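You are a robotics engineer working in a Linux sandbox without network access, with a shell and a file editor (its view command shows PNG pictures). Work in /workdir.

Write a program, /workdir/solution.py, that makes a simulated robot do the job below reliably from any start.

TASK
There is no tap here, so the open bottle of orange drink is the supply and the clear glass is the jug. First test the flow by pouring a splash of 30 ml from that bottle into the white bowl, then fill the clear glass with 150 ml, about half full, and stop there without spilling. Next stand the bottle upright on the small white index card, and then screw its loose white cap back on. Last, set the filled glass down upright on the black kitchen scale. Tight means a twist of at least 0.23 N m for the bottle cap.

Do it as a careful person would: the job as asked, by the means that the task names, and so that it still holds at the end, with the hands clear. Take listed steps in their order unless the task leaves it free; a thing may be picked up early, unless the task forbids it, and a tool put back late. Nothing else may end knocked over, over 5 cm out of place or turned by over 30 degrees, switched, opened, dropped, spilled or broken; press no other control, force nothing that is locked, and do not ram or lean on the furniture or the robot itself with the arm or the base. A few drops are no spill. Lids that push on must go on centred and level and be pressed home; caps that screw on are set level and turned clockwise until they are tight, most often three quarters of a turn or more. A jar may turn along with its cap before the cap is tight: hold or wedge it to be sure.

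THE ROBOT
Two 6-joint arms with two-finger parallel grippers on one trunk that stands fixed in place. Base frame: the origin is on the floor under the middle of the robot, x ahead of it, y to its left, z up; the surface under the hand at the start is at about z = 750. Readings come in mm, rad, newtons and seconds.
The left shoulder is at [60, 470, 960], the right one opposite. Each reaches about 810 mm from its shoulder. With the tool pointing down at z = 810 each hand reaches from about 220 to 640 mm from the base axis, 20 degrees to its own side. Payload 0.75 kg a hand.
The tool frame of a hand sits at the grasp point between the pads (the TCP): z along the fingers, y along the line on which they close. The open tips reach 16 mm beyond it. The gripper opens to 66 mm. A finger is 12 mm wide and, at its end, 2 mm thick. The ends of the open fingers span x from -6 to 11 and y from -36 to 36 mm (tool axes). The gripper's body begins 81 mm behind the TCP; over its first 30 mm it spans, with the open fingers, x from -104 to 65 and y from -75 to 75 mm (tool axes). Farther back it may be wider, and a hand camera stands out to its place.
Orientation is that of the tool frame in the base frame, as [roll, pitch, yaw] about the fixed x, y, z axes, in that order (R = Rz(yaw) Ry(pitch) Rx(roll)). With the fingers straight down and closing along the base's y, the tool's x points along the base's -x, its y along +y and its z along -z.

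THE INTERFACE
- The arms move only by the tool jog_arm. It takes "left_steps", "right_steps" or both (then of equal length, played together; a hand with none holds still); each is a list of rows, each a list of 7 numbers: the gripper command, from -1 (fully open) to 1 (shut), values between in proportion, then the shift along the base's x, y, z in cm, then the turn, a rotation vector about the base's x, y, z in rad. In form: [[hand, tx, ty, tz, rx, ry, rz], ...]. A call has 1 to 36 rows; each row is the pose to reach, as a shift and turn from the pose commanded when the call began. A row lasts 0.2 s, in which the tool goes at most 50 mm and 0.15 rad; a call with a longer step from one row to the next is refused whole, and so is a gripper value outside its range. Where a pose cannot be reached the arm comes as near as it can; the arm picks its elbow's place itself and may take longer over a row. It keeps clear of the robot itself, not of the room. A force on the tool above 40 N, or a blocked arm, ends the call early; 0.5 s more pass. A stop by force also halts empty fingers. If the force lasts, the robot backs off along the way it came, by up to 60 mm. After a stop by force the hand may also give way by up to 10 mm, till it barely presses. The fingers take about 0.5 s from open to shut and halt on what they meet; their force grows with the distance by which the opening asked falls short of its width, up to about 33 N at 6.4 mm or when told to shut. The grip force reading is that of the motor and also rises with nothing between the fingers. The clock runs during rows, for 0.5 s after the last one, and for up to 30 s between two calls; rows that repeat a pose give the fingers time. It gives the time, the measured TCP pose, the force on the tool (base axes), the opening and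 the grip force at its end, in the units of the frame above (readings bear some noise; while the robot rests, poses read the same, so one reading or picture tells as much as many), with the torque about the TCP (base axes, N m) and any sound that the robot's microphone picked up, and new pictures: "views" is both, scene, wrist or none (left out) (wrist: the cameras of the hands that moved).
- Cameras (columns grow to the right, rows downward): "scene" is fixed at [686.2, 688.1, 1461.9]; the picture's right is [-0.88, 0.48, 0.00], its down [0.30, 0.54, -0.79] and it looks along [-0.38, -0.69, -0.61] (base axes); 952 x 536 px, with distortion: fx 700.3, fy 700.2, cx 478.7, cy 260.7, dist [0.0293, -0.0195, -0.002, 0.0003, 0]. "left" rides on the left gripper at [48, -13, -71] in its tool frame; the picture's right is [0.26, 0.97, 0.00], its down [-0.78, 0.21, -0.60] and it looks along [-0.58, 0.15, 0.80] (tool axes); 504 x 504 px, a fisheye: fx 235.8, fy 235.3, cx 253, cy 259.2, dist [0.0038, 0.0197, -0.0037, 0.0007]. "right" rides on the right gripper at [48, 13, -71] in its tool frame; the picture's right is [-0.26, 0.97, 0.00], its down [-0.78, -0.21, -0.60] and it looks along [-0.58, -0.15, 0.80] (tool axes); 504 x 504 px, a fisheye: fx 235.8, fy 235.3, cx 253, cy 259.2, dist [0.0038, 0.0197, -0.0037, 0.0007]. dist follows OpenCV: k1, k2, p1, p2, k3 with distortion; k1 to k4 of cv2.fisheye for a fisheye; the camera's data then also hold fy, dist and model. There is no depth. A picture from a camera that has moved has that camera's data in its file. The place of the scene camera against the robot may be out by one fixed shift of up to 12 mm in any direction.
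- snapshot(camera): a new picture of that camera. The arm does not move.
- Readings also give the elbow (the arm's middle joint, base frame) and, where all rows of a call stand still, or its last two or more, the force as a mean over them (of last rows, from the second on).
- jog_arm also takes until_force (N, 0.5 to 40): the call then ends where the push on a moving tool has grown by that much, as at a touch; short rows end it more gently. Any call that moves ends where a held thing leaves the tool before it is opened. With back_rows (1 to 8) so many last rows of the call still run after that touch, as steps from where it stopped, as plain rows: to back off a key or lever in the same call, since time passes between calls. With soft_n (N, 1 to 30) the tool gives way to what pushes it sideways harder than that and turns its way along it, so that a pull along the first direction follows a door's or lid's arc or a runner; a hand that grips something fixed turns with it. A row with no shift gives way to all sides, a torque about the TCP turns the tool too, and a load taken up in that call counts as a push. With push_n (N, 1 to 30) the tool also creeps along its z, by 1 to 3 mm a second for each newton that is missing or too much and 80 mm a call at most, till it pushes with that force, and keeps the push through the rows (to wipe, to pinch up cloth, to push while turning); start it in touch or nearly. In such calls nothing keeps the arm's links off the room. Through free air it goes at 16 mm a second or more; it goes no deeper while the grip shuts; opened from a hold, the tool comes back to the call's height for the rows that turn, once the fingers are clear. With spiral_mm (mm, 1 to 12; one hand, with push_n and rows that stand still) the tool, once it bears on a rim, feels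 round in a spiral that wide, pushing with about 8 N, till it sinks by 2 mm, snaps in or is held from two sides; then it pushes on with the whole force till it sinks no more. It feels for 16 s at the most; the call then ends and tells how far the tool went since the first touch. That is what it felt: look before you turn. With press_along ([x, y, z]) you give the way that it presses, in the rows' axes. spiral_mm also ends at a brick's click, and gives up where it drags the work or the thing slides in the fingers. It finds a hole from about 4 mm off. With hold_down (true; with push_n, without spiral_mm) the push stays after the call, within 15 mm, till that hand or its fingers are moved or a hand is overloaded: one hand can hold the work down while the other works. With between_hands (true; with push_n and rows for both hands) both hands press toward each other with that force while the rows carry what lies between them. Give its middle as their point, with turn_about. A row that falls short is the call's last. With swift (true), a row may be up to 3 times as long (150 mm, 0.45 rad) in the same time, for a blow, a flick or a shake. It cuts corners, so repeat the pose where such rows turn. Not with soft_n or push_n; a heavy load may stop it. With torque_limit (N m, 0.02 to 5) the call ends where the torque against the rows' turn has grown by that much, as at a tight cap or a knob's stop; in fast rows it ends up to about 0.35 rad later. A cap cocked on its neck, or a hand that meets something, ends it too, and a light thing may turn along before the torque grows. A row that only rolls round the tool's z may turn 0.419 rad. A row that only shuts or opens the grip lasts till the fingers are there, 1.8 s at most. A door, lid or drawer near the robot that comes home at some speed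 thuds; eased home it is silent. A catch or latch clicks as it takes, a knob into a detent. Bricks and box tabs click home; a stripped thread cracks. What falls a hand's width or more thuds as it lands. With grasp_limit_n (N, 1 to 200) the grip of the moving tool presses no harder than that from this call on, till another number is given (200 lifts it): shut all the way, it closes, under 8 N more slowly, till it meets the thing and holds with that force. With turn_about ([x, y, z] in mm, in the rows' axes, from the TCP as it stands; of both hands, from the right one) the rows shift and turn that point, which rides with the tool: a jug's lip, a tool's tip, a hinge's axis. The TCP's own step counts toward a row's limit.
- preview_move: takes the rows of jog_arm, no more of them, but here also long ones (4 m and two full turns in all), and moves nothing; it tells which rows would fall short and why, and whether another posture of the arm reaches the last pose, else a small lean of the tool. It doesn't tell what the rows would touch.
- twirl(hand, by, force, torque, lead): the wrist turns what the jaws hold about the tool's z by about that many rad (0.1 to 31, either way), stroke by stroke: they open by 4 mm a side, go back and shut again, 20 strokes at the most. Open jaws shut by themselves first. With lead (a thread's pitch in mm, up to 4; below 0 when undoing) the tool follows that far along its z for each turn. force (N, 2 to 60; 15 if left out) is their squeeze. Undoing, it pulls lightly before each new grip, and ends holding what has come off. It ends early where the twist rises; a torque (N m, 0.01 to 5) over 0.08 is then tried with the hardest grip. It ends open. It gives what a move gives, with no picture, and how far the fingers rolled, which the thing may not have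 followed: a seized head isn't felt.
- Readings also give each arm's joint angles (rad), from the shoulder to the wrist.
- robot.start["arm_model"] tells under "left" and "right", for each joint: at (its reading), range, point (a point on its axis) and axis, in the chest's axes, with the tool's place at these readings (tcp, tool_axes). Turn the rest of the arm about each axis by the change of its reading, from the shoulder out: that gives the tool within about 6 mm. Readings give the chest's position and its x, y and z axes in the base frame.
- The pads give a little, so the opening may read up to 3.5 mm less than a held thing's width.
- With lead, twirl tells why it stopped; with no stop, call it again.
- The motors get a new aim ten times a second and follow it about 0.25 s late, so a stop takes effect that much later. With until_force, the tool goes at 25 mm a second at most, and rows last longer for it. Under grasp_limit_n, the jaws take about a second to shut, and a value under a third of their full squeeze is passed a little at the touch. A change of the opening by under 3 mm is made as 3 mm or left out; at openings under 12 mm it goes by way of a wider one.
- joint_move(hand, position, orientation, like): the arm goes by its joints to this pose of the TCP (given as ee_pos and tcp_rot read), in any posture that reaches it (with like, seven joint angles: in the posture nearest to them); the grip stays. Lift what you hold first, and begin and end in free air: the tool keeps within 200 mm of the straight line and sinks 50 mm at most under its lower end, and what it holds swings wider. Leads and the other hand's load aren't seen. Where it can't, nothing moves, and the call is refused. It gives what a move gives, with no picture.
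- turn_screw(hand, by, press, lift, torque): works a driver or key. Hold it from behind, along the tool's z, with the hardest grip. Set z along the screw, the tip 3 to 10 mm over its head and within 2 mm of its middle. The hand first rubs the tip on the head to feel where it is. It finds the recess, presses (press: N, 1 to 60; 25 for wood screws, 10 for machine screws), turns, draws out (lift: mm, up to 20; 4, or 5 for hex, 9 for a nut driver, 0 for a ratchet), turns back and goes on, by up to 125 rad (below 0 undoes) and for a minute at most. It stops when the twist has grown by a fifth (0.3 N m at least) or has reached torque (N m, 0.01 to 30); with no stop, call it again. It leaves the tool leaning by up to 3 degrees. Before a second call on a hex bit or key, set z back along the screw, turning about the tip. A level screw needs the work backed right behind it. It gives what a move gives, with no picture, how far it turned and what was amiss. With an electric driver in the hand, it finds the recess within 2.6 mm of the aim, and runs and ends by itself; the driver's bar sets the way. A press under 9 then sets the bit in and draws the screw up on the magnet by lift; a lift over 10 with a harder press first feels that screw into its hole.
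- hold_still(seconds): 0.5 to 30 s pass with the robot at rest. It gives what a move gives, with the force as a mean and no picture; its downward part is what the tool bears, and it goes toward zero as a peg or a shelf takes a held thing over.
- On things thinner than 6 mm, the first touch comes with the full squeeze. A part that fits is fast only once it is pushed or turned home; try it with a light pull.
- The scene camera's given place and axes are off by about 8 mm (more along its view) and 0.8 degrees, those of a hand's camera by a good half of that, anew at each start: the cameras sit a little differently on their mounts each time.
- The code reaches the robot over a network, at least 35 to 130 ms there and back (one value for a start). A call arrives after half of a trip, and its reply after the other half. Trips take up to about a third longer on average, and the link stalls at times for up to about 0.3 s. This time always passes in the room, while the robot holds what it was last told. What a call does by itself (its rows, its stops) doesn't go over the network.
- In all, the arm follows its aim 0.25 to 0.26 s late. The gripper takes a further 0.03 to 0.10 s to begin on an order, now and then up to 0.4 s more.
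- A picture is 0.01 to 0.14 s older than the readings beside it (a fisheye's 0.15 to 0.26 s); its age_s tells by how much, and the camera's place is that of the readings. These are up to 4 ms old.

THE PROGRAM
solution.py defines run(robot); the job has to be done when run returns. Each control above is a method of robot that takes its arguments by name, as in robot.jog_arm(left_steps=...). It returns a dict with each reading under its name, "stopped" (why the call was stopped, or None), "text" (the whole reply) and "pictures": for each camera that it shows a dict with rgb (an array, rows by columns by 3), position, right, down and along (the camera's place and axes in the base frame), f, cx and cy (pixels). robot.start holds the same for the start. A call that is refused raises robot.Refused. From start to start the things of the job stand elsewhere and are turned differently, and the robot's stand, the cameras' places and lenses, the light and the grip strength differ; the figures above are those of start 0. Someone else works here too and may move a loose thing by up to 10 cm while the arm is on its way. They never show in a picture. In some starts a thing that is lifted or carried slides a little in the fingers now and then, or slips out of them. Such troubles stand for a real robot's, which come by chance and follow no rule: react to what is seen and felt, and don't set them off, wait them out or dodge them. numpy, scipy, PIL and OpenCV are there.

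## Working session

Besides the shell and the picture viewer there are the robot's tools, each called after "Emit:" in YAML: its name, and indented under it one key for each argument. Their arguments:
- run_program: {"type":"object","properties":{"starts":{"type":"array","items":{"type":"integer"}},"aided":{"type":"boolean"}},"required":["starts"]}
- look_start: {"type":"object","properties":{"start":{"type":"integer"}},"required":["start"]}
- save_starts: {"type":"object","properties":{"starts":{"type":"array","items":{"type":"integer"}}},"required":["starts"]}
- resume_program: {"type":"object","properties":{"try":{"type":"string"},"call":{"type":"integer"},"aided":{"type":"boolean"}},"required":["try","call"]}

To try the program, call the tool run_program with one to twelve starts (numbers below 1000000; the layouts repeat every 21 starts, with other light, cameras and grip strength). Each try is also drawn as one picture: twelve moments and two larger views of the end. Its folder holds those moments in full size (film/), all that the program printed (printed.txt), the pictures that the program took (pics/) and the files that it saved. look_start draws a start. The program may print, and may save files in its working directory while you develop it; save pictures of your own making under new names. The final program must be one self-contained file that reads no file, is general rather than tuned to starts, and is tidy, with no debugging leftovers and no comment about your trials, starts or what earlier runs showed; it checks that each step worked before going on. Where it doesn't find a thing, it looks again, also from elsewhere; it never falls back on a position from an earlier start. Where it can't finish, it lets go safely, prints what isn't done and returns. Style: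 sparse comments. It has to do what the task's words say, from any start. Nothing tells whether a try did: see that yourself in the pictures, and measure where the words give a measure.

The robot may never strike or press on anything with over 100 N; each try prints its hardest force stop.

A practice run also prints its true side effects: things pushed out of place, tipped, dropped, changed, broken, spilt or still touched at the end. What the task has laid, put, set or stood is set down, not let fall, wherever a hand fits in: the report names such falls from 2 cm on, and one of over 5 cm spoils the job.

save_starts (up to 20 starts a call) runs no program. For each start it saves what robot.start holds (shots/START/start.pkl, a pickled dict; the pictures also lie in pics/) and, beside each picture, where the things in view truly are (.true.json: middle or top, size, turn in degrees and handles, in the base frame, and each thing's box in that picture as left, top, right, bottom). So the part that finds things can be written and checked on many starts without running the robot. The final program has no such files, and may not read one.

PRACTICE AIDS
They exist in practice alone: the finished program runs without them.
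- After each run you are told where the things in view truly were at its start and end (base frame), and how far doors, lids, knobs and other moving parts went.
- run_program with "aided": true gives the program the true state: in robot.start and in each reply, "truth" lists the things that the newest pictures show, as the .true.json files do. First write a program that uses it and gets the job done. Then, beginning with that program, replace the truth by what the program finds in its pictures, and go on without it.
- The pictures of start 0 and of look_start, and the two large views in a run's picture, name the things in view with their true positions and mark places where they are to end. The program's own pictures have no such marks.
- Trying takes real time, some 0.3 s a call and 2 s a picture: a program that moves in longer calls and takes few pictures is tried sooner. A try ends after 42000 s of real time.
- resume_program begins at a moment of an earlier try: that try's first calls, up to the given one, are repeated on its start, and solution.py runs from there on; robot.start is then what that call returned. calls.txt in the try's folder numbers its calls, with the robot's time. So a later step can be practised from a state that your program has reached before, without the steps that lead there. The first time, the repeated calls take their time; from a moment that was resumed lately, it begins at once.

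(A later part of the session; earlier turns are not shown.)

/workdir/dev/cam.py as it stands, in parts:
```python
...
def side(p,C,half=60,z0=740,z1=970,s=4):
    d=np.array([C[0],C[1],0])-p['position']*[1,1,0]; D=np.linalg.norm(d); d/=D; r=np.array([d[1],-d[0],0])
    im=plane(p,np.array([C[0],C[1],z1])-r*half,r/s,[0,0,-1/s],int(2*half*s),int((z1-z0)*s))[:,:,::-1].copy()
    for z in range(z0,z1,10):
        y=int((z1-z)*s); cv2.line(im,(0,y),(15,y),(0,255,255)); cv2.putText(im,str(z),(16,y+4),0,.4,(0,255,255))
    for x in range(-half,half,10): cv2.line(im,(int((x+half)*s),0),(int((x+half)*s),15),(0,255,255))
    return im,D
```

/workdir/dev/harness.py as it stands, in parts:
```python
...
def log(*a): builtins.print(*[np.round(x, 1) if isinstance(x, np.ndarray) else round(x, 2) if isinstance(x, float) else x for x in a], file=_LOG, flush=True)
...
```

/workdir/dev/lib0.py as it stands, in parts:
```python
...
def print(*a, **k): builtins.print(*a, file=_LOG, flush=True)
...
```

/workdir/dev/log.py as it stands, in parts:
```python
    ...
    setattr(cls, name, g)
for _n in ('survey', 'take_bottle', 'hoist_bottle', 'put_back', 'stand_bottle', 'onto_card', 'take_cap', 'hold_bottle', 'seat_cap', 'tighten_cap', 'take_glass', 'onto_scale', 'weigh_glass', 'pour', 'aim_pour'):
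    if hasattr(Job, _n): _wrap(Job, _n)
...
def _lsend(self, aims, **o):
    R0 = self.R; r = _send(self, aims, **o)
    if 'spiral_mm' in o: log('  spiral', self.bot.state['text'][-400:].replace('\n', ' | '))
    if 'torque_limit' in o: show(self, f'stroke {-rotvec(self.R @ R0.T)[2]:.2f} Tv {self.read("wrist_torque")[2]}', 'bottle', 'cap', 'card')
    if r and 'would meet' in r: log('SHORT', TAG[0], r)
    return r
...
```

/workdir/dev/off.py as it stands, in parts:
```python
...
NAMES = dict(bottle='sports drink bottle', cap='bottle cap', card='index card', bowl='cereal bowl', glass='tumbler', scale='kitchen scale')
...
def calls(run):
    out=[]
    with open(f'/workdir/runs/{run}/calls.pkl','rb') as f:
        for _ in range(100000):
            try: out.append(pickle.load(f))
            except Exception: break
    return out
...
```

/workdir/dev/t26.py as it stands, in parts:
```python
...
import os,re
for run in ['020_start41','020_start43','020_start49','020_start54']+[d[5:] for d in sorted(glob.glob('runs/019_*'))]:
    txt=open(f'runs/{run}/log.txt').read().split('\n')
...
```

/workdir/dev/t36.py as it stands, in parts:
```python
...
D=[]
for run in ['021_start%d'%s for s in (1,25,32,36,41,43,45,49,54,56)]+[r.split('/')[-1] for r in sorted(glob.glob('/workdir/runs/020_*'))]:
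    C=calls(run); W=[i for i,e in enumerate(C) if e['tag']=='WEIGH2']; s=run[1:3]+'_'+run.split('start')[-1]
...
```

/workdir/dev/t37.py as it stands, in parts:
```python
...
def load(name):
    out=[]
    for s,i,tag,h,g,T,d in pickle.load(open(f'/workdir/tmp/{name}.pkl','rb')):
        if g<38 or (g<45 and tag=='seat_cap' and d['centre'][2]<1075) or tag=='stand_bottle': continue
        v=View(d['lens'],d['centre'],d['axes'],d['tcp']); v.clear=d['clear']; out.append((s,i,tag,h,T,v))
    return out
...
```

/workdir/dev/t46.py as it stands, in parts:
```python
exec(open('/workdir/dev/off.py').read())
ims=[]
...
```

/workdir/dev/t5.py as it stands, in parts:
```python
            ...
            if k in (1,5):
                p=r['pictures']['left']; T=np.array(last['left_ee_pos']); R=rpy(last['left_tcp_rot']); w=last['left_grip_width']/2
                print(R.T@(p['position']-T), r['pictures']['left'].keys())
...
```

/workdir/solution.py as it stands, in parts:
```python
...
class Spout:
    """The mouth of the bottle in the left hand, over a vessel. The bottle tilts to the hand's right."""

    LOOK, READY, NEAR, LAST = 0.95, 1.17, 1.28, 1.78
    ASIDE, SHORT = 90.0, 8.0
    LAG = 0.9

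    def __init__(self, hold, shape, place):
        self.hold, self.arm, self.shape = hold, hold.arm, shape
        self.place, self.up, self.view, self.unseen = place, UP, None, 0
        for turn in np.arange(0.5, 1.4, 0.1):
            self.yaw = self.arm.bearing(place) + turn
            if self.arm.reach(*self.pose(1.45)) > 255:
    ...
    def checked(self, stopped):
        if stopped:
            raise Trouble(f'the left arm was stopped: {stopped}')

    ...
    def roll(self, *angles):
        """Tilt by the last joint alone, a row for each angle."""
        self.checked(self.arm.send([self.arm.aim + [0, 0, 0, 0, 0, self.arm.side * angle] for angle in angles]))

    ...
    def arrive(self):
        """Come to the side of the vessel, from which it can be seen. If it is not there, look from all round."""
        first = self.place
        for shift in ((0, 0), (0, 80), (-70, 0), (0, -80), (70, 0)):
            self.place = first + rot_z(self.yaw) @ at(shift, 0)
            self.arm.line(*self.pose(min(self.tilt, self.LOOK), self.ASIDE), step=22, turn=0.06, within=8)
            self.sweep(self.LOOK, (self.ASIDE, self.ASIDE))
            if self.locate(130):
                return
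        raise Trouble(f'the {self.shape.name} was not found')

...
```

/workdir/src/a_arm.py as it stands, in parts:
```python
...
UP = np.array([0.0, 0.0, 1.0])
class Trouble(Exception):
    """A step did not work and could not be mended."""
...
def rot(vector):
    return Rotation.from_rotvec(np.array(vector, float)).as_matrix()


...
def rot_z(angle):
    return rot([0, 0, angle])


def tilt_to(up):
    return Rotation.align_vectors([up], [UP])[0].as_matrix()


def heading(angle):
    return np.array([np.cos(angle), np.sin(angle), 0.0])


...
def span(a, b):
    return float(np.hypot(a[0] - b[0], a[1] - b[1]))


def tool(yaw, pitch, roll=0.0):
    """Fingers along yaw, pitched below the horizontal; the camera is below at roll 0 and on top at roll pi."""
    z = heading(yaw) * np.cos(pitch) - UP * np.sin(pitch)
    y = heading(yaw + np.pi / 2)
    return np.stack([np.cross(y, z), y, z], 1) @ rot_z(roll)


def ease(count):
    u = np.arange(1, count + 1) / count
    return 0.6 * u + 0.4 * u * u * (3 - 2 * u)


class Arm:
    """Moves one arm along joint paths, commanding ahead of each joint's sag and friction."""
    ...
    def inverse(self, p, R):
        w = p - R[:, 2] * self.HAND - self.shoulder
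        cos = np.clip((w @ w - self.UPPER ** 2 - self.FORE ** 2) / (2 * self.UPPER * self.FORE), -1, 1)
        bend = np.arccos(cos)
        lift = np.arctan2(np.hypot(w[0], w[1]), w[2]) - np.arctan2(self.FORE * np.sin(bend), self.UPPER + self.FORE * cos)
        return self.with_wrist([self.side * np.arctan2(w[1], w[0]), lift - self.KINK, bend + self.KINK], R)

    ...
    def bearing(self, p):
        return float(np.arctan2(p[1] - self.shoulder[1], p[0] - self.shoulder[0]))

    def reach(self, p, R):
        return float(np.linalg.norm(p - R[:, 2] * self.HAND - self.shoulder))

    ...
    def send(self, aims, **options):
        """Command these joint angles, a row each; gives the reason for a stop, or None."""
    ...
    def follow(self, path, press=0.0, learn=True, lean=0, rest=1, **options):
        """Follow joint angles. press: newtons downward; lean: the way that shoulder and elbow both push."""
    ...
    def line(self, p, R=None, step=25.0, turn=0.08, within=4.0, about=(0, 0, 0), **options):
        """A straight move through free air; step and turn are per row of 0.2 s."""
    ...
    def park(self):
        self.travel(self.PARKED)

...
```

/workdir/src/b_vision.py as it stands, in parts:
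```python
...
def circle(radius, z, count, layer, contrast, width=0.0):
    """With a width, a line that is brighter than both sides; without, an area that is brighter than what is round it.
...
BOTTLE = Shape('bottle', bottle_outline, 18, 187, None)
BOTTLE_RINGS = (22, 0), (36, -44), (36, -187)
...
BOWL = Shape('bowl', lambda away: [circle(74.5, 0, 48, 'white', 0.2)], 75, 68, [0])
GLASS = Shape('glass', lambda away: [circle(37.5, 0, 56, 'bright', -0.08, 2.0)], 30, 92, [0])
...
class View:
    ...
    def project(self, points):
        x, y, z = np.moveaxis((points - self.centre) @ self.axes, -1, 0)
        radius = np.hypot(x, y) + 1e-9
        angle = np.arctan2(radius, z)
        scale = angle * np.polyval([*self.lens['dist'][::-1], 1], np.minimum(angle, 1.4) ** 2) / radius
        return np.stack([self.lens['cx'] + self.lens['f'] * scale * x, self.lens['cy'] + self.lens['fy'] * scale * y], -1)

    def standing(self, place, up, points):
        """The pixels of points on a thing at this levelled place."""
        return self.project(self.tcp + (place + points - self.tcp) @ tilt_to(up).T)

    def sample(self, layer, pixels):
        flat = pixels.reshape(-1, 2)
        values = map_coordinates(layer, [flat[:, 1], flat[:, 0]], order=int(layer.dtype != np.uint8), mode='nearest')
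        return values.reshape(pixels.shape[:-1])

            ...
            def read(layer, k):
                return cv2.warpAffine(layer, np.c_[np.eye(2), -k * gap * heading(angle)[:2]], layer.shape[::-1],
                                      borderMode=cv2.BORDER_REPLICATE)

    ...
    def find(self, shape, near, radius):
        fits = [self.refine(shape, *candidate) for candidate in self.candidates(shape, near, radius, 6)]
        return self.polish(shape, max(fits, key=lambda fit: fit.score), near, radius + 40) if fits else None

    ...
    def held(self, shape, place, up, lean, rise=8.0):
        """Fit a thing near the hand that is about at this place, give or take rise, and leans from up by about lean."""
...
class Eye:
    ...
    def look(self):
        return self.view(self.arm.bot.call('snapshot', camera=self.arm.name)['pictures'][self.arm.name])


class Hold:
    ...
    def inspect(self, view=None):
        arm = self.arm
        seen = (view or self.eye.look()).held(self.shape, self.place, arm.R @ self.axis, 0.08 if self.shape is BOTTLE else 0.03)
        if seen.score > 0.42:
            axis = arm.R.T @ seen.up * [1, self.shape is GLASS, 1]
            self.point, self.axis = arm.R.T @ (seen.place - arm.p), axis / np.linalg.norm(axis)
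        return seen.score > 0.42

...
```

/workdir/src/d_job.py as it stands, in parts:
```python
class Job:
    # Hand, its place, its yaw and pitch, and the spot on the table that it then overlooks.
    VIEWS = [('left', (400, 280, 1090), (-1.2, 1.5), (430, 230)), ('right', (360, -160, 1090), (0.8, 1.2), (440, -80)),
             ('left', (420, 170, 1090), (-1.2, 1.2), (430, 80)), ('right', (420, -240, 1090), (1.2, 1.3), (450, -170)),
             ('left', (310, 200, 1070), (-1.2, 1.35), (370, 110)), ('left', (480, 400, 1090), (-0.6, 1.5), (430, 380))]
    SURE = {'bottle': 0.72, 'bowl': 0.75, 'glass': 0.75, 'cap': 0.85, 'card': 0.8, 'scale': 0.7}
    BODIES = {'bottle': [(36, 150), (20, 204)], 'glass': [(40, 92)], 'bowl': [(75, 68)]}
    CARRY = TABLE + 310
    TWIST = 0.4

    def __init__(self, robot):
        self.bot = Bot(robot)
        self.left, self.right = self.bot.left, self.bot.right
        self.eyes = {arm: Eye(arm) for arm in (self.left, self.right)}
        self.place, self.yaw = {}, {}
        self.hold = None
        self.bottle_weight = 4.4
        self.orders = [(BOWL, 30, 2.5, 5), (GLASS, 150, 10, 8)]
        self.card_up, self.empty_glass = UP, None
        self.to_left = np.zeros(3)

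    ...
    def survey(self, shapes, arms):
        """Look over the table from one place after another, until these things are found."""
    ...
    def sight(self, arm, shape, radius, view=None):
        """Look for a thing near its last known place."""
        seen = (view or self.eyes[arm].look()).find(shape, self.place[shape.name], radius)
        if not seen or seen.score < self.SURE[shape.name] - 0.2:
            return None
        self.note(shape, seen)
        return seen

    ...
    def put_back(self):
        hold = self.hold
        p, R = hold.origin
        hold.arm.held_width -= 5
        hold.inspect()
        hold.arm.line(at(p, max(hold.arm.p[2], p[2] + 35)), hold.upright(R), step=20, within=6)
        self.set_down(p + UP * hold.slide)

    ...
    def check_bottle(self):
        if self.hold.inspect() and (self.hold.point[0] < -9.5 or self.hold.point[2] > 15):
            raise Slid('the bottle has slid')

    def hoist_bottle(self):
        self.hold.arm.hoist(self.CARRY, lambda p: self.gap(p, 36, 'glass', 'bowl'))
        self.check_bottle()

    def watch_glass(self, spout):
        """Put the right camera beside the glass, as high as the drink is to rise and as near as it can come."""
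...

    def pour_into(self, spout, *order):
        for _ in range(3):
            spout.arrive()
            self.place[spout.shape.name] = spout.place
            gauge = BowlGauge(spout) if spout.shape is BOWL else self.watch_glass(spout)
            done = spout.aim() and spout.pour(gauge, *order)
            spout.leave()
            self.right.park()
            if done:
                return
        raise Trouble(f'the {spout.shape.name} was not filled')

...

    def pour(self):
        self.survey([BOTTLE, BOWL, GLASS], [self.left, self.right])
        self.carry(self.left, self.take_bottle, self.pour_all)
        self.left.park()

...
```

View /workdir/view/m1.png

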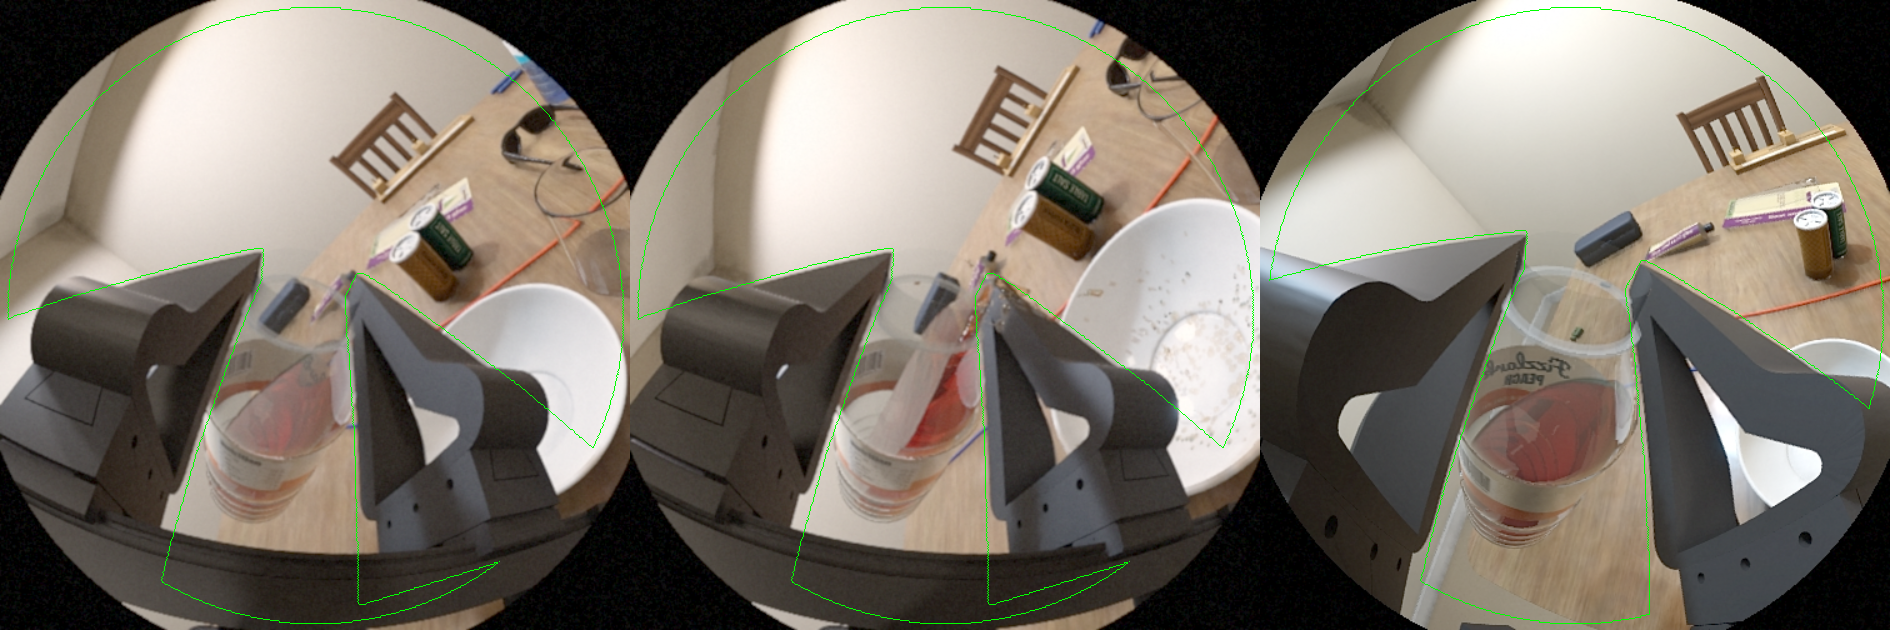

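```bash
cd /workdir; cat > src/c_pour.py <<'E'
class Spout:
    """The mouth of the bottle in the left hand, over a vessel.

    The bottle tilts to the hand's right and a little ahead, so that the fingers slope down and drip into the vessel.
    """

    SKEW, READY, LAST = 0.35, 1.15, 1.75
    OVER, ASIDE = np.array([7.0, 12.0, 0.0]), np.array([-45.0, 60.0, 10.0])
    LAG, GLANCE = 0.9, 0.17

    def __init__(self, hold, shape, place):
        self.hold, self.arm, self.shape = hold, hold.arm, shape
        self.place, self.up = place, UP
        for turn in np.arange(0.4, 1.3, 0.1):
            self.yaw = self.arm.bearing(place) + turn + self.SKEW
            if self.arm.reach(*self.pose(self.READY, self.ASIDE)) > 250:
                break

    @property
    def tilt(self):
        return float(np.arccos(self.arm.R @ self.hold.axis @ self.up))

    def pose(self, tilt, offset=OVER):
        """The mouth is offset (ahead, left, up) from over the vessel, high enough for the bottle's foot to clear everything."""
        hold, level = self.hold, tool(self.yaw - self.SKEW, 0.06, np.pi)
        R = tilt_to(self.up) @ rot(heading(self.yaw) * tilt) @ tilt_to(level @ hold.axis).T @ level
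        rise = max(95 + 204 * np.cos(tilt) + 35.5 * np.sin(tilt), 150)
        mouth = self.place + rot_z(self.yaw) @ offset + (rise - self.shape.height) * UP
        return mouth - R @ (hold.point + 17 * hold.axis), R

    def checked(self, stopped):
        if stopped:
            raise Trouble(f'the left arm was stopped: {stopped}')

    def sweep(self, tilt, offset=OVER, step=0.06):
        start = self.tilt
        path = [start + (tilt - start) * u for u in ease(int(abs(tilt - start) / step) + 1)]
        self.checked(self.arm.follow([self.arm.inverse(*self.pose(angle, offset)) for angle in path]))

    def roll(self, *angles):
        """Tilt by the last joint alone, a row for each angle."""
        self.checked(self.arm.send([self.arm.aim + [0, 0, 0, 0, 0, self.arm.side * angle] for angle in angles]))

    def locate(self, radius):
        seen = self.hold.view(*BOTTLE_RINGS).find(self.shape, self.place, radius)
        if not seen or seen.score < 0.52:
            return False
        self.place, self.up = seen.level, seen.up
        return True

    def arrive(self):
        """Come to the side of the vessel, from which it can be seen. If it is not there, look from all round."""
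        if self.tilt < 0.5:
            self.arm.line(*self.pose(0, self.ASIDE), step=22, turn=0.06, within=8)
            self.sweep(self.READY, self.ASIDE)
        for shift in ((0, 0, 0), (0, 70, 30), (70, 0, 30), (0, -70, 30), (-60, 0, 30)):
            p, R = self.pose(self.READY, self.ASIDE + shift)
            if 235 < self.arm.reach(p, R) < Arm.EASY_REACH:
                self.arm.line(p, R, step=16, within=8)
                if self.locate(130):
                    return
        raise Trouble(f'the {self.shape.name} was not found')

    def aim(self):
        """Bring the mouth over the vessel; gives whether the vessel is still there."""
        for _ in range(4):
            self.arm.line(*self.pose(self.READY), step=14, turn=0.03, within=3)
            if not self.locate(25):
                return False
            if span(self.pose(self.READY)[0], self.arm.p) < 4:
                break
        return True

    def pour(self, gauge):
        """Pour until the gauge shows its target; gives whether it does."""
        self.sweep(gauge.START, step=0.035)
        amount = gauge()
        for attempt in range(4):
            if amount > gauge.TARGET - gauge.SLACK or self.tilt > self.LAST - 0.15:
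                break
            if attempt:
                self.roll(0.05, 0.085, 0.1)
            self.run_to(gauge)
            self.roll(-0.06, -0.095, -0.11, -0.11, -0.11, -0.11)
            amount = (gauge() + gauge()) / 2
        return amount > gauge.TARGET - gauge.SLACK

    def run_to(self, gauge):
        """Tilt on while the flow is too weak, and end when what is under way will make up the target."""
        history, clock, glances = [], self.arm.bot.state['t'], 0
        for _ in range(400):
            clock, glances = clock + self.GLANCE, glances + 1
            history.append((clock, gauge()))
            recent = np.array([entry for entry in history if entry[0] > clock - gauge.MEMORY])
            if len(recent) < 2:
                continue
            flow, amount = np.polyfit(recent[:, 0] - clock, recent[:, 1], 1)
            missing = gauge.TARGET - amount
            if missing < np.clip(flow, 0, 20) * self.LAG or self.tilt > self.LAST:
                return
            if glances >= 2 and flow < np.clip(missing / 4, 2.5, gauge.FLOW):
                self.roll(gauge.STEP if missing > 60 else 0.011)
                clock, glances = self.arm.bot.state['t'], 0

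    def leave(self):
        """Turn the bottle upright again."""
        if self.tilt > self.READY + 0.05:
            self.sweep(self.READY)
        if self.tilt > 0.3:
            self.sweep(0)


class BowlGauge:
    """The deeper the pool in the white bowl, the less blue comes back from its floor. Gives ml."""

    TARGET, SLACK, FLOW = 30, 8, 2.5
    START, STEP, MEMORY = 1.345, 0.011, 1.25
    FLOOR = np.vstack([circle(radius, -60, 3 * radius, None, 0).points for radius in range(3, 32, 2)])
    WALL = np.vstack([circle(radius, z, 120, None, 0).points for radius, z in ((68, -12), (65, -21), (62, -29))])

    def __init__(self):
        self.spout, self.dry = None, None

    def colours(self, view, points):
        pixels = view.standing(self.spout.place, self.spout.up, points)
        pixels = pixels[view.sample(view.clear, pixels) > 0]
        red, blue = (view.sample(view.rgb[..., channel], pixels) + 2 for channel in (0, 2))
        if len(red) < 40:
            raise Trouble('the inside of the bowl cannot be seen')
        return red, np.log(red / blue)

    def __call__(self):
        view = self.spout.hold.view(*BOTTLE_RINGS)
        (wall_red, wall), (floor_red, floor) = self.colours(view, self.WALL), self.colours(view, self.FLOOR)
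        lit = 0.45 * min(np.percentile(wall_red, 80), floor_red.max())
        tint = floor[floor_red > lit].mean() - np.median(wall[wall_red > lit])
        self.dry = tint if self.dry is None else min(self.dry, tint)
        return 52 * (tint - self.dry) + 52 * (tint - self.dry) ** 2


class GlassGauge:
    """The right camera looks at the glass from the side. The drink's width gives the scale, the rim the zero. Gives ml."""

    TARGET, SLACK, FLOW = 150, 12, 20
    START, STEP, MEMORY = 1.385, 0.023, 2.4
    DEPTHS, ACROSS = np.arange(18, 76, 0.5), np.arange(-60, 60, 0.5)
    WALL = np.array([[-36 * heading(angle) - UP * depth for angle in np.linspace(-0.8, 0.8, 17)] for depth in DEPTHS])
    LEAST = 40

    def __init__(self, eye, place, up):
        view = eye.look()
        place = view.tcp + tilt_to(up) @ (place - view.tcp)
        rim = view.held(GLASS, place, up, 0.01)
        self.eye, self.rim, self.widths = eye, rim.place if rim.score > 0.3 else place, []
        self.frame = tilt_to(up) @ rot_z(np.arctan2(*(self.rim - view.centre)[1::-1]))

    def redness(self, view, points):
        pixels = view.project(self.rim + points @ self.frame.T)
        red, green = (view.sample(view.rgb[..., channel], pixels) + 4 for channel in (0, 1))
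        return np.median((red - green) / (red + green), 1)

    def __call__(self):
        view = self.eye.look()
        redness = self.redness(view, self.WALL)
        clear, full = np.median(redness[:30]), redness.max()
        if full - clear < 0.22:
            return self.LEAST
        depth = self.DEPTHS[np.argmax(redness > (clear + full) / 2)]
        if depth < 58:
            band = np.array([[(0, y, -depth - below) for below in range(3, 16)] for y in self.ACROSS])
            drink = np.cumsum(np.clip(self.redness(view, band) - clear, 0, 0.35) - 0.14)
            self.widths.append(np.clip(0.5 * (np.argmax(drink) - np.argmin(drink[:np.argmax(drink) + 1])), 60, 85))
        return max(150 + 4.07 * (41.3 - depth * 72 / np.median(self.widths[-15:] or 72)), self.LEAST)
E
python3 - <<'E'
p='/workdir/src/d_job.py'; s=open(p).read()
a=s.index("    def pour_into(self"); b=s.index("    def pour(self):")
s=s[:a]+'''    def pour_into(self, spout):
        for _ in range(3):
            spout.arrive()
            self.place[spout.shape.name], self.bowl_gauge.spout = spout.place, spout
            gauge = self.bowl_gauge if spout.shape is BOWL else self.watch_glass(spout)
            self.check_bottle()
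            if spout.aim() and span(spout.place, self.place[spout.shape.name]) < 25:
                if not spout.pour(gauge):
                    raise Trouble(f'the {spout.shape.name} did not get its {gauge.TARGET} ml')
                self.left.load = self.bottle_weight = self.bottle_weight - 0.01 * gauge.TARGET
                return
            self.right.park()
        raise Trouble(f'the bottle could not be brought over the {spout.shape.name}')

    def pour_all(self):
        self.hoist_bottle()
        for shape in list(self.to_fill):
            spout = Spout(self.hold, shape, self.place[shape.name])
            try:
                self.pour_into(spout)
                self.to_fill.remove(shape)
            finally:
                if self.left.opening > 25:
                    with suppress(Slid):
                        spout.leave()
                self.right.park()
        self.put_back()
        if not self.sight(self.left, BOTTLE, 40):
            self.survey([BOTTLE], [self.left])

'''+s[b:]
s=s.replace("""        self.orders = [(BOWL, 30, 2.5, 5), (GLASS, 150, 10, 8)]
        self.card_up, self.empty_glass = UP, None
""","""        self.to_fill, self.bowl_gauge = [BOWL, GLASS], BowlGauge()
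        self.card_up = UP
""")
s=s.replace("SURE = {'bottle': 0.72,","SURE = {'bottle': 0.8,")
open(p,'w').write(s)
p='/workdir/src/b_vision.py'; s=open(p).read()
s=s.replace("""            axis = arm.R.T @ seen.up * [1, self.shape is GLASS, 1]
""","""            axis = arm.R.T @ seen.up
            axis[1] *= self.shape is GLASS or self.shape is BOTTLE and abs(axis[1]) > 0.07
""")
open(p,'w').write(s)
E
sed -n '/def watch_glass/,/def pour_into/p' src/d_job.py
```

```text
    def watch_glass(self, spout):
        """Put the right camera beside the glass, as high as the drink is to rise and as near as it can come."""
        arm = self.right

        def pose(place):
            for away in range(90, 260, 10):
                for turn in (0.3, 0.45, 0.6):
                    yaw = arm.bearing(place) + turn
                    p, R = place - away * heading(yaw) - UP * 38, tool(yaw, 0.6)
                    if arm.can(p, R, 535) and arm.room_to(p, R, *spout.pose(1.5)) > 45:
                        return p, R
            raise Trouble('the glass cannot be watched')

        p, R = pose(spout.place)
        arm.travel(arm.inverse(p + UP * 175, R))
        for rise in (175, 135, 205):
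            arm.line(p + UP * rise, R)
            seen = self.eyes[arm].look().find(GLASS, spout.place, 55)
            if seen and seen.score > 0.55:
                p, R = pose(seen.level)
                arm.line(p + UP * 50, tilt_to(seen.up) @ R, step=18)
                arm.line(p, tilt_to(seen.up) @ R, step=8, within=2.5)
                return GlassGauge(self.eyes[arm], seen.level, seen.up)
        raise Trouble('the right camera does not find the glass')

    def pour_into(self, spout):
```

```bash
cd /workdir; python3 - <<'E'
p='/workdir/src/d_job.py'; s=open(p).read()
s=s.replace("""                if self.left.opening > 25:
                    with suppress(Slid):
                        spout.leave()
                self.right.park()
""","""                spout.leave()
                self.right.park()
""")
open(p,'w').write(s)
p='/workdir/src/c_pour.py'; s=open(p).read()
s=s.replace('''        """Turn the bottle upright again."""
        if self.tilt > self.READY + 0.05:
            self.sweep(self.READY)
        if self.tilt > 0.3:
            self.sweep(0)
''','''        """Turn the bottle upright again, even if it slides meanwhile."""
        if self.arm.opening > 25 and self.tilt > 0.3:
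            width, self.arm.held_width = self.arm.held_width, 25.0
            self.sweep(0)
            self.arm.held_width = width
''')
open(p,'w').write(s)
E
for s in 25 49 56; do echo == $s; sed -n '/STOOD/,$p' runs/021_start$s/log.txt | grep -v "find\|held" | sed 's/card\[.*//; s/  */ /g' | cut -c1-175 | head -42; done
```

```text
== 25
STOOD bottle[533,-187,854]y-15t0 
set_opening[0] 500.2 r [ 430.3 -140.3 773.4] F [-2, -2, 6] Tz 0.09 g 39.6 bottle[533,-187,854]y-15t0 cap[430,-140,758]y-91t0
stretch[] 545.4 l [ 493.9 -189. 903.8] F [-4, 4, 8] Tz 0.08 g 66.0 bottle[530,-194,856]y-15t4 cap[446,-433,1091]y-126t20
set_opening[0] 547.2 l [ 494.4 -188.8 903.8] F [-11, 8, 15] Tz 0.08 g 58.4 bottle[529,-194,856]y-15t4 cap[446,-433,1091]y-126t20
 ring z 938.7 cap z 978.62 true [ 0. -4. 38.5]
lower[954, 3] True 561.5 r [ 529.4 -196. 980.7] F [-4, -3, -3] Tz -0.01 g 39.6 bottle[529,-194,856]y-15t4 cap[530,-197,966]y-125t2
 off_neck [-1.2 -2.3 0. ] true [ -1. 3. -32.5] cap[530,-197,966]y-125t2
lower[955, 3] True 576.0 r [ 525.3 -199. 969.7] F [-5, -2, -3] Tz -0.02 g 39.6 bottle[530,-198,855]y-16t2 cap[527,-200,956]y-125t2
set_opening[58] 577.7 r [ 525.7 -198.1 970.5] F [11, 8, 2] Tz -0.04 g 57.6 bottle[530,-198,855]y-16t2 cap[526,-200,956]y-125t2
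set_opening[0] 588.7 r [ 528. -201.8 971.5] F [13, 5, 11] Tz 0.05 g 40.0 bottle[530,-198,855]y-16t2 cap[527,-200,956]y-125t2
stroke 1.41 Tv 0.16 596.3 r [ 522.3 -198.8 968.9] F [-14, -12, 0] Tz 0.15 g 39.7 bottle[530,-201,855]y-16t3 cap[525,-200,955]y154t3 
set_opening[58] 598.4 r [ 522.3 -198.8 968.9] F [1, 0, 0] Tz -0.02 g 57.8 bottle[530,-201,855]y-16t3 cap[525,-200,955]y154t3
set_opening[0] 608.4 r [ 525.7 -201.7 972. ] F [-10, -2, 0] Tz 0.04 g 40.1 bottle[529,-201,855]y-16t3 cap[524,-201,955]y154t3
stroke 1.42 Tv 0.05 617.4 r [ 522.9 -199. 969.2] F [-4, -4, 5] Tz 0.28 g 40.1 bottle[530,-201,855]y-15t3 cap[525,-199,954]y71t3 
set_opening[58] 619.9 r [ 523. -199.2 969.2] F [1, 1, 0] Tz -0.06 g 58.1 bottle[530,-202,855]y-15t3 cap[524,-200,954]y71t3
set_opening[0] 628.7 r [ 525.5 -202.8 969.6] F [3, 2, 8] Tz -0.0 g 40.1 bottle[529,-202,855]y-16t3 cap[524,-201,954]y70t3
stroke 1.41 Tv 0.25 637.5 r [ 522.1 -199. 967.5] F [-6, -6, 1] Tz 0.17 g 40.1 bottle[530,-202,856]y-16t3 cap[526,-199,953]y-12t4 
set_opening[58] 640.0 r [ 521.9 -198.8 967.5] F [3, 1, 0] Tz 0.01 g 58.2 bottle[530,-203,856]y-16t4 cap[525,-200,953]y-12t4
set_opening[0] 649.0 r [ 525.8 -201.3 968.3] F [12, 5, 11] Tz -0.08 g 40.1 bottle[530,-203,856]y-16t4 cap[524,-200,953]y-12t4
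stroke 0.84 Tv -0.04 654.1 r [ 536.3 -218.8 964.4] F [-6, -2, -2] Tz 0.04 g 39.7 bottle[537,-218,854]y-40t0 cap[537,-218,951]y-59t0 
set_opening[58] 655.7 r [ 536.3 -219.8 964.1] F [-2, -1, -1] Tz -0.08 g 57.8 bottle[537,-218,854]y-40t0 cap[537,-219,952]y-59t0
set_opening[66] 659.6 l [ 497.3 -186.8 901.3] F [-1, 0, 2] Tz -0.11 g 65.8 bottle[535,-219,854]y-37t0 cap[535,-219,952]y-56t0
set_opening[0] 666.1 l [ 493.2 -189.1 898.3] F [-10, 6, 11] Tz -0.05 g 0.0 bottle[536,-219,854]y-38t0 cap[537,-219,952]y-58t0
set_opening[66] 667.9 l [ 493.7 -189.1 899.4] F [-10, 6, 11] Tz 0.04 g 66.0 bottle[530,-221,854]y-23t0 cap[530,-221,952]y-42t0
set_opening[0] 675.4 r [ 525.7 -199.2 970.5] F [-14, -6, -2] Tz 0.0 g 0.0 bottle[504,-246,854]y-69t4 cap[497,-246,951]y-88t4
set_opening[58] 677.0 r [ 525.9 -198.7 969.6] F [8, 4, 5] Tz 0.0 g 57.8 bottle[504,-246,854]y-69t4 cap[497,-246,951]y-88t4
set_opening[0] 683.0 r [ 526. -202.4 968.1] F [0, 1, 4] Tz 0.0 g 0.0 bottle[504,-245,854]y-69t4 cap[497,-246,951]y-88t4
set_opening[58] 684.9 r [ 525.6 -202.6 967.4] F [0, 0, 4] Tz 0.05 g 58.3 bottle[504,-245,854]y-69t4 cap[497,-246,951]y-88t4
set_opening[0] 690.7 r [ 524.4 -200.2 966.6] F [6, 1, 7] Tz 0.01 g 0.0 bottle[504,-245,854]y-69t4 cap[497,-246,951]y-88t4
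set_opening[58] 693.3 r [ 524.2 -199.9 966.7] F [-5, -1, -2] Tz 0.01 g 58.0 bottle[504,-245,854]y-69t4 cap[497,-246,951]y-88t4
set_opening[0] 699.1 r [ 524.5 -200.7 966.3] F [3, 2, 5] Tz 0.03 g 0.0 bottle[504,-245,854]y-69t4 cap[497,-246,951]y-88t4
set_opening[58] 701.4 r [ 524.9 -200.5 967. ] F [-4, -1, -2] Tz 0.0 g 58.1 bottle[504,-245,854]y-69t4 cap[497,-246,951]y-88t4
set_opening[0] 706.8 r [ 524.7 -200.7 967.4] F [6, 1, 6] Tz -0.0 g 0.0 bottle[504,-245,854]y-69t4 cap[497,-246,951]y-88t4
set_opening[58] 708.6 r [ 524.7 -200.7 967.4] F [-1, -1, 4] Tz -0.03 g 58.3 bottle[504,-245,854]y-69t4 cap[497,-246,951]y-88t4
set_opening[0] 714.4 r [ 524.3 -199.8 963.6] F [4, 1, 4] Tz -0.02 g 0.0 bottle[504,-245,854]y-69t4 cap[497,-246,951]y-88t4
Traceback (most recent call last):
 File "solution.py", line 1452, in watched
 try: fn(robot)
 ~~^^^^^^^
 File "solution.py", line 1547, in go
 j.cap_bottle(); log('CAPPED', told('bottle', 'cap', 'card'))
 ~~~~~~~~~~~~^^
== 49
STOOD bottle[529,-132,854]y20t0 
set_opening[0] 462.3 r [421.7 -27.1 772.1] F [-6, -7, 6] Tz 0.07 g 39.9 bottle[529,-132,854]y20t0 cap[430,-38,758]y-90t0
stretch[] 492.5 l [ 521.9 -126.2 917.9] F [-5, 5, 6] Tz -0.01 g 65.7 bottle[529,-132,854]y20t0 cap[451,-426,1092]y-112t33
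set_opening[0] 494.5 l [ 522.8 -126. 919.3] F [-4, 3, 5] Tz 0.08 g 54.6 bottle[529,-132,854]y20t0 cap[451,-426,1092]y-112t33
 ring z 937.99 cap z 979.67 true [ 5. 0. 39.5]
lower[954, 3] True 515.7 r [ 531.3 -123.7 981.4] F [-4, -5, -4] Tz -0.01 g 39.7 bottle[529,-131,854]y20t0 cap[538,-130,967]y-110t9
 off_neck [-6.2 -1.5 0. ] true [ -9. -1. -35.5] cap[538,-130,967]y-110t9
lower[955, 3] True 526.8 r [ 524.6 -127.6 980.2] F [6, 7, 1] Tz 0.07 g 39.7 bottle[529,-131,854]y21t0 cap[531,-134,966]y-113t8
 off_neck [1.4 2. 0. ] true [ -2. 3. -35.5] cap[531,-134,967]y-113t8
lower[953, 3] True 537.5 r [ 523.9 -122.6 971.3] F [4, 2, -2] Tz -0.03 g 39.7 bottle[530,-130,854]y22t0 cap[531,-130,957]y-112t7
set_opening[58] 539.2 r [ 523.9 -123.1 970.8] F [5, 5, 0] Tz 0.04 g 57.8 bottle[530,-130,854]y22t0 cap[531,-130,955]y-110t0
set_opening[0] 550.4 r [ 529.7 -127.5 967. ] F [4, 1, 4] Tz -0.11 g 0.0 bottle[530,-131,854]y22t0 cap[530,-130,955]y-110t0
set_opening[58] 552.2 r [ 529.3 -127.4 966.5] F [5, 1, 4] Tz 0.08 g 58.0 bottle[530,-131,854]y22t0 cap[530,-131,955]y-110t0
set_opening[0] 567.9 r [ 523.3 -128.1 955.6] F [-6, -3, 2] Tz 0.08 g 40.1 bottle[531,-130,855]y22t1 cap[532,-129,955]y-110t1
stroke 1.28 Tv 0.36 577.7 r [ 527. -121. 967.8] F [-10, -11, 12] Tz -0.21 g 39.9 bottle[531,-130,854]y23t1 cap[531,-129,954]y178t1 
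set_opening[58] 579.3 r [ 526. -122.2 950.1] F [-5, -5, 2] Tz -0.09 g 58.0 bottle[531,-130,854]y23t0 cap[531,-130,954]y178t0
set_opening[0] 588.0 r [ 523.7 -128. 957.3] F [-6, -1, 5] Tz -0.03 g 40.1 bottle[532,-130,855]y23t1 cap[533,-128,955]y179t1
stroke 1.27 Tv 0.39 597.8 r [ 528. -120.1 970.3] F [-12, -12, 12] Tz -0.25 g 39.9 bottle[532,-130,855]y23t1 cap[533,-128,954]y108t1 
set_opening[58] 599.5 r [ 526. -122.5 946.9] F [-6, -7, 2] Tz -0.09 g 58.0 bottle[531,-130,854]y23t0 cap[531,-130,953]y108t0
set_opening[0] 608.2 r [ 524.1 -127.7 955. ] F [-6, -2, 5] Tz 0.01 g 39.9 bottle[532,-130,855]y24t1 cap[533,-128,954]y108t1
t.call('jog_arm', **{f'{self.name}_steps': steps}, **options)
 File "solution.py", line 1527, in _c3
 def _c3(self, control, **a): NCALL.append(0); return _c2(self, control, **a)
 ~~~^^^^^^^^^^^^^^^^^^^^
 File "solution.py", line 1433, in _logged
 r = _call(self, control, **a); _truth(r)
 File "solution.py", line 401, in call
 reply = getattr(self.robot, control)(**arguments)
 ~~~~~~~~~~~~^^
 nap()
 ~~~^^
 ~~~~~~~~~~~~~^^^^^^^^^^^^^^^^^^^^
 File "solution.py", line 1448, in _alarm
 def _alarm(*a): raise Watchdog()
 ^^^^^^^^^^^^^^^^
<run_path>.Watchdog

== 56
STOOD bottle[472,-192,854]y-105t0 
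set_opening[0] 453.5 r [381.1 -87.3 770.5] F [1, -1, 0] Tz 0.03 g 40.0 bottle[472,-192,854]y-105t0 cap[382,-92,758]y-90t0
stretch[] 489.4 l [ 491.4 -171.8 929.5] F [-14, 18, 9] Tz -0.12 g 66.0 bottle[472,-192,854]y-105t0 cap[449,-428,1100]y-107t6
set_opening[0] 491.4 l [ 491.7 -171.6 930. ] F [-3, 6, 6] Tz 0.13 g 54.6 bottle[474,-191,855]y-105t1 cap[449,-428,1101]y-107t6
 ring z 942.97 cap z 982.78 true [ 2. 1. 43.5]
lower[958, 3] True 511.9 r [ 479.2 -187.2 976.6] F [6, 5, 1] Tz 0.01 g 40.0 bottle[475,-190,855]y-104t2 cap[478,-189,964]y-100t3
 off_neck [-0.2 -0.5 0. ] true [ -3. -1. -31.5] cap[478,-189,964]y-100t3
lower[950, 3] True 520.7 r [ 479.2 -188.5 976.8] F [9, 6, 4] Tz 0.03 g 40.0 bottle[475,-190,855]y-104t2 cap[478,-190,964]y-100t3
 off_neck [0.6 0.2 0. ] true [ -3. 0. -31.5] cap[478,-190,964]y-100t3
lower[950, 3] True 530.7 r [ 478.4 -188.9 977.7] F [4, 4, 0] Tz 0.02 g 40.0 bottle[475,-191,855]y-104t1 cap[478,-191,965]y-100t2
 off_neck [1.1 1.2 0. ] true [ -3. 0. -32.5] cap[478,-191,965]y-100t2
lower[952, 3] True 542.5 r [ 477.8 -187. 968.5] F [-6, -4, -5] Tz 0.01 g 40.0 bottle[474,-189,855]y-104t2 cap[478,-189,956]y-99t2
set_opening[58] 544.1 r [ 478.5 -186.3 968.8] F [11, 9, 3] Tz 0.0 g 58.0 bottle[474,-189,855]y-104t2 cap[477,-190,956]y-99t2
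set_opening[0] 555.7 r [ 477.3 -190.5 962. ] F [-17, -10, 1] Tz -0.05 g 40.0 bottle[474,-189,855]y-103t2 cap[478,-190,956]y-99t2
stroke 1.37 Tv 0.13 562.5 r [ 479.3 -186.6 966. ] F [-10, -8, 6] Tz -0.17 g 39.9 bottle[475,-189,855]y-103t2 cap[478,-189,955]y-178t2 
set_opening[58] 564.2 r [ 479.3 -186.6 958.9] F [-5, -4, 1] Tz -0.09 g 57.9 bottle[475,-189,855]y-103t2 cap[478,-189,955]y-178t2
set_opening[0] 573.4 r [ 478.3 -191.4 960.9] F [-3, -2, 6] Tz 0.03 g 40.0 bottle[475,-189,855]y-103t2 cap[478,-189,955]y-178t2
stroke 1.38 Tv 0.08 581.4 r [ 479.1 -186.3 965.6] F [-12, -8, 5] Tz -0.14 g 39.9 bottle[475,-188,855]y-103t2 cap[479,-188,954]y102t3 
set_opening[58] 583.0 r [ 477.9 -186.9 956.1] F [-10, -7, -2] Tz 0.01 g 57.9 bottle[475,-188,855]y-103t2 cap[479,-188,954]y102t2
set_opening[0] 592.9 r [ 478.5 -186. 960.4] F [-2, -3, 6] Tz 0.01 g 39.8 bottle[475,-188,855]y-103t2 cap[479,-188,954]y102t2
stroke 1.39 Tv 0.16 601.6 r [ 481.2 -185.3 963.9] F [-10, -9, 4] Tz -0.16 g 39.7 bottle[475,-189,855]y-103t2 cap[478,-189,953]y22t2 
set_opening[58] 603.2 r [ 481.1 -185.4 957.8] F [-5, -5, 1] Tz -0.05 g 57.7 bottle[475,-189,855]y-103t2 cap[478,-189,953]y22t2
set_opening[0] 612.3 r [ 479. -190.1 961.2] F [8, 4, 11] Tz 0.04 g 39.7 bottle[475,-188,855]y-103t2 cap[479,-189,953]y22t2
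stroke 1.35 Tv 0.75 622.6 r [ 480. -186. 964.2] F [-14, -10, 18] Tz -0.67 g 40.0 bottle[480,-183,856]y-139t3 cap[479,-188,953]y-45t3 
set_opening[58] 624.3 r [ 477.6 -187. 939.2] F [-2, 0, 4] Tz -0.05 g 58.2 bottle[480,-183,856]y-139t3 cap[480,-188,953]y-45t3
set_opening[66] 627.1 l [ 495.7 -169.7 935.1] F [-4, 5, 5] Tz 0.12 g 65.8 bottle[481,-178,854]y-139t0 cap[481,-178,952]y-45t0
set_opening[0] 631.8 l [ 489.2 -173.3 931.6] F [10, -8, 3] Tz 0.01 g 51.8 bottle[470,-185,855]y-139t1 cap[468,-186,952]y-45t1
set_opening[0] 639.7 r [ 468.5 -188. 959.8] F [2, 0, -1] Tz 0.05 g 40.0 bottle[470,-184,855]y-139t1 cap[468,-185,952]y-45t1
stroke 1.34 Tv 0.91 647.5 r [ 468.8 -184.3 953.9] F [-12, -12, 12] Tz -0.78 g 39.2 bottle[469,-186,854]y-148t0 cap[469,-186,952]y-54t0 
set_opening[58] 649.1 r [ 466.7 -184.9 935.6] F [-4, -4, 1] Tz -0.06 g 58.2 bottle[469,-186,854]y-148t0 cap[469,-187,952]y-54t0
set_opening[66] 652.0 l [ 486.9 -174.7 928.3] F [4, -1, 5] Tz 0.13 g 65.9 bottle[469,-186,854]y-148t0 cap[469,-186,952]y-54t0
set_opening[0] 656.7 l [ 492.4 -171. 927.9] F [1, -1, 3] Tz 0.03 g 54.4 bottle[471,-185,854]y-148t1 cap[472,-184,952]y-54t1
t.call('jog_arm', **{f'{self.name}_steps': steps}, **options)
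 File "solution.py", line 1527, in _c3
 def _c3(self, control, **a): NCALL.append(0); return _c2(self, control, **a)
 ~~~^^^^^^^^^^^^^^^^^^^^
 File "solution.py", line 1433, in _logged
 r = _call(self, control, **a); _truth(r)
 File "solution.py", line 401, in call
 reply = getattr(self.robot, control)(**arguments)
```

```bash
cd /workdir; python3 - <<'E'
exec(open('/workdir/dev/off.py').read())
for run in sorted(glob.glob('runs/019_*')+glob.glob('runs/020_*')+['runs/021_start25','runs/021_start49','runs/021_start56']):
    run=run.split('/')[-1]; C=[e for e in calls(run) if e['tag'] in('seat_cap','tighten_cap')]
    if not C: continue
    out=[]; last=None
    for e in C:
        w=round(e['left_grip_width'])
        if 'torque_limit' in e['args']: out.append(f"S({e['right_wrist_torque'][2]:.2f},{(e['truth'][NAMES['cap']]['yaw']-e['truth'][NAMES['bottle']]['yaw'])%360:.0f})")
        if last is None or abs(w-last)>1: out.append(str(w)); last=w
    print(run,'L',round(span(C[0]['truth'][NAMES['bottle']]['centre'],[60,470])),' '.join(out)[:260])
E
```

```text
019_start22 L 779 52 50 S(0.12,93) S(0.08,14) S(0.08,293) S(0.00,264) 48 S(-0.07,265) 46
019_start24 L 765 54 48 46 43
020_start41 L 801 54 56 53 S(0.09,197) 51 S(0.07,118) S(0.07,40) S(-0.26,5) 49 47 S(0.12,5)
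020_start43 L 787 50 47 42 S(0.44,95) 39 S(0.01,92) S(-0.13,87) S(-0.01,86) S(-0.09,87) S(0.02,86) S(-0.08,18) S(-0.06,20) S(-0.02,321)
020_start54 L 808 57 50 48 S(0.08,246) S(0.12,165) S(0.11,84) 46 S(0.02,57) 37 S(-0.03,57) 0
021_start25 L 814 58 61 63 58 S(0.16,170) S(0.05,86) S(0.25,4) S(-0.04,341) 0 66 0 66
021_start49 L 763 55 57 S(0.36,155) 55 S(0.39,85)
021_start56 L 780 52 55 S(0.13,285) S(0.08,205) 53 S(0.16,125) S(0.75,94) 46 66 52 S(0.91,94) 50 66 54
```

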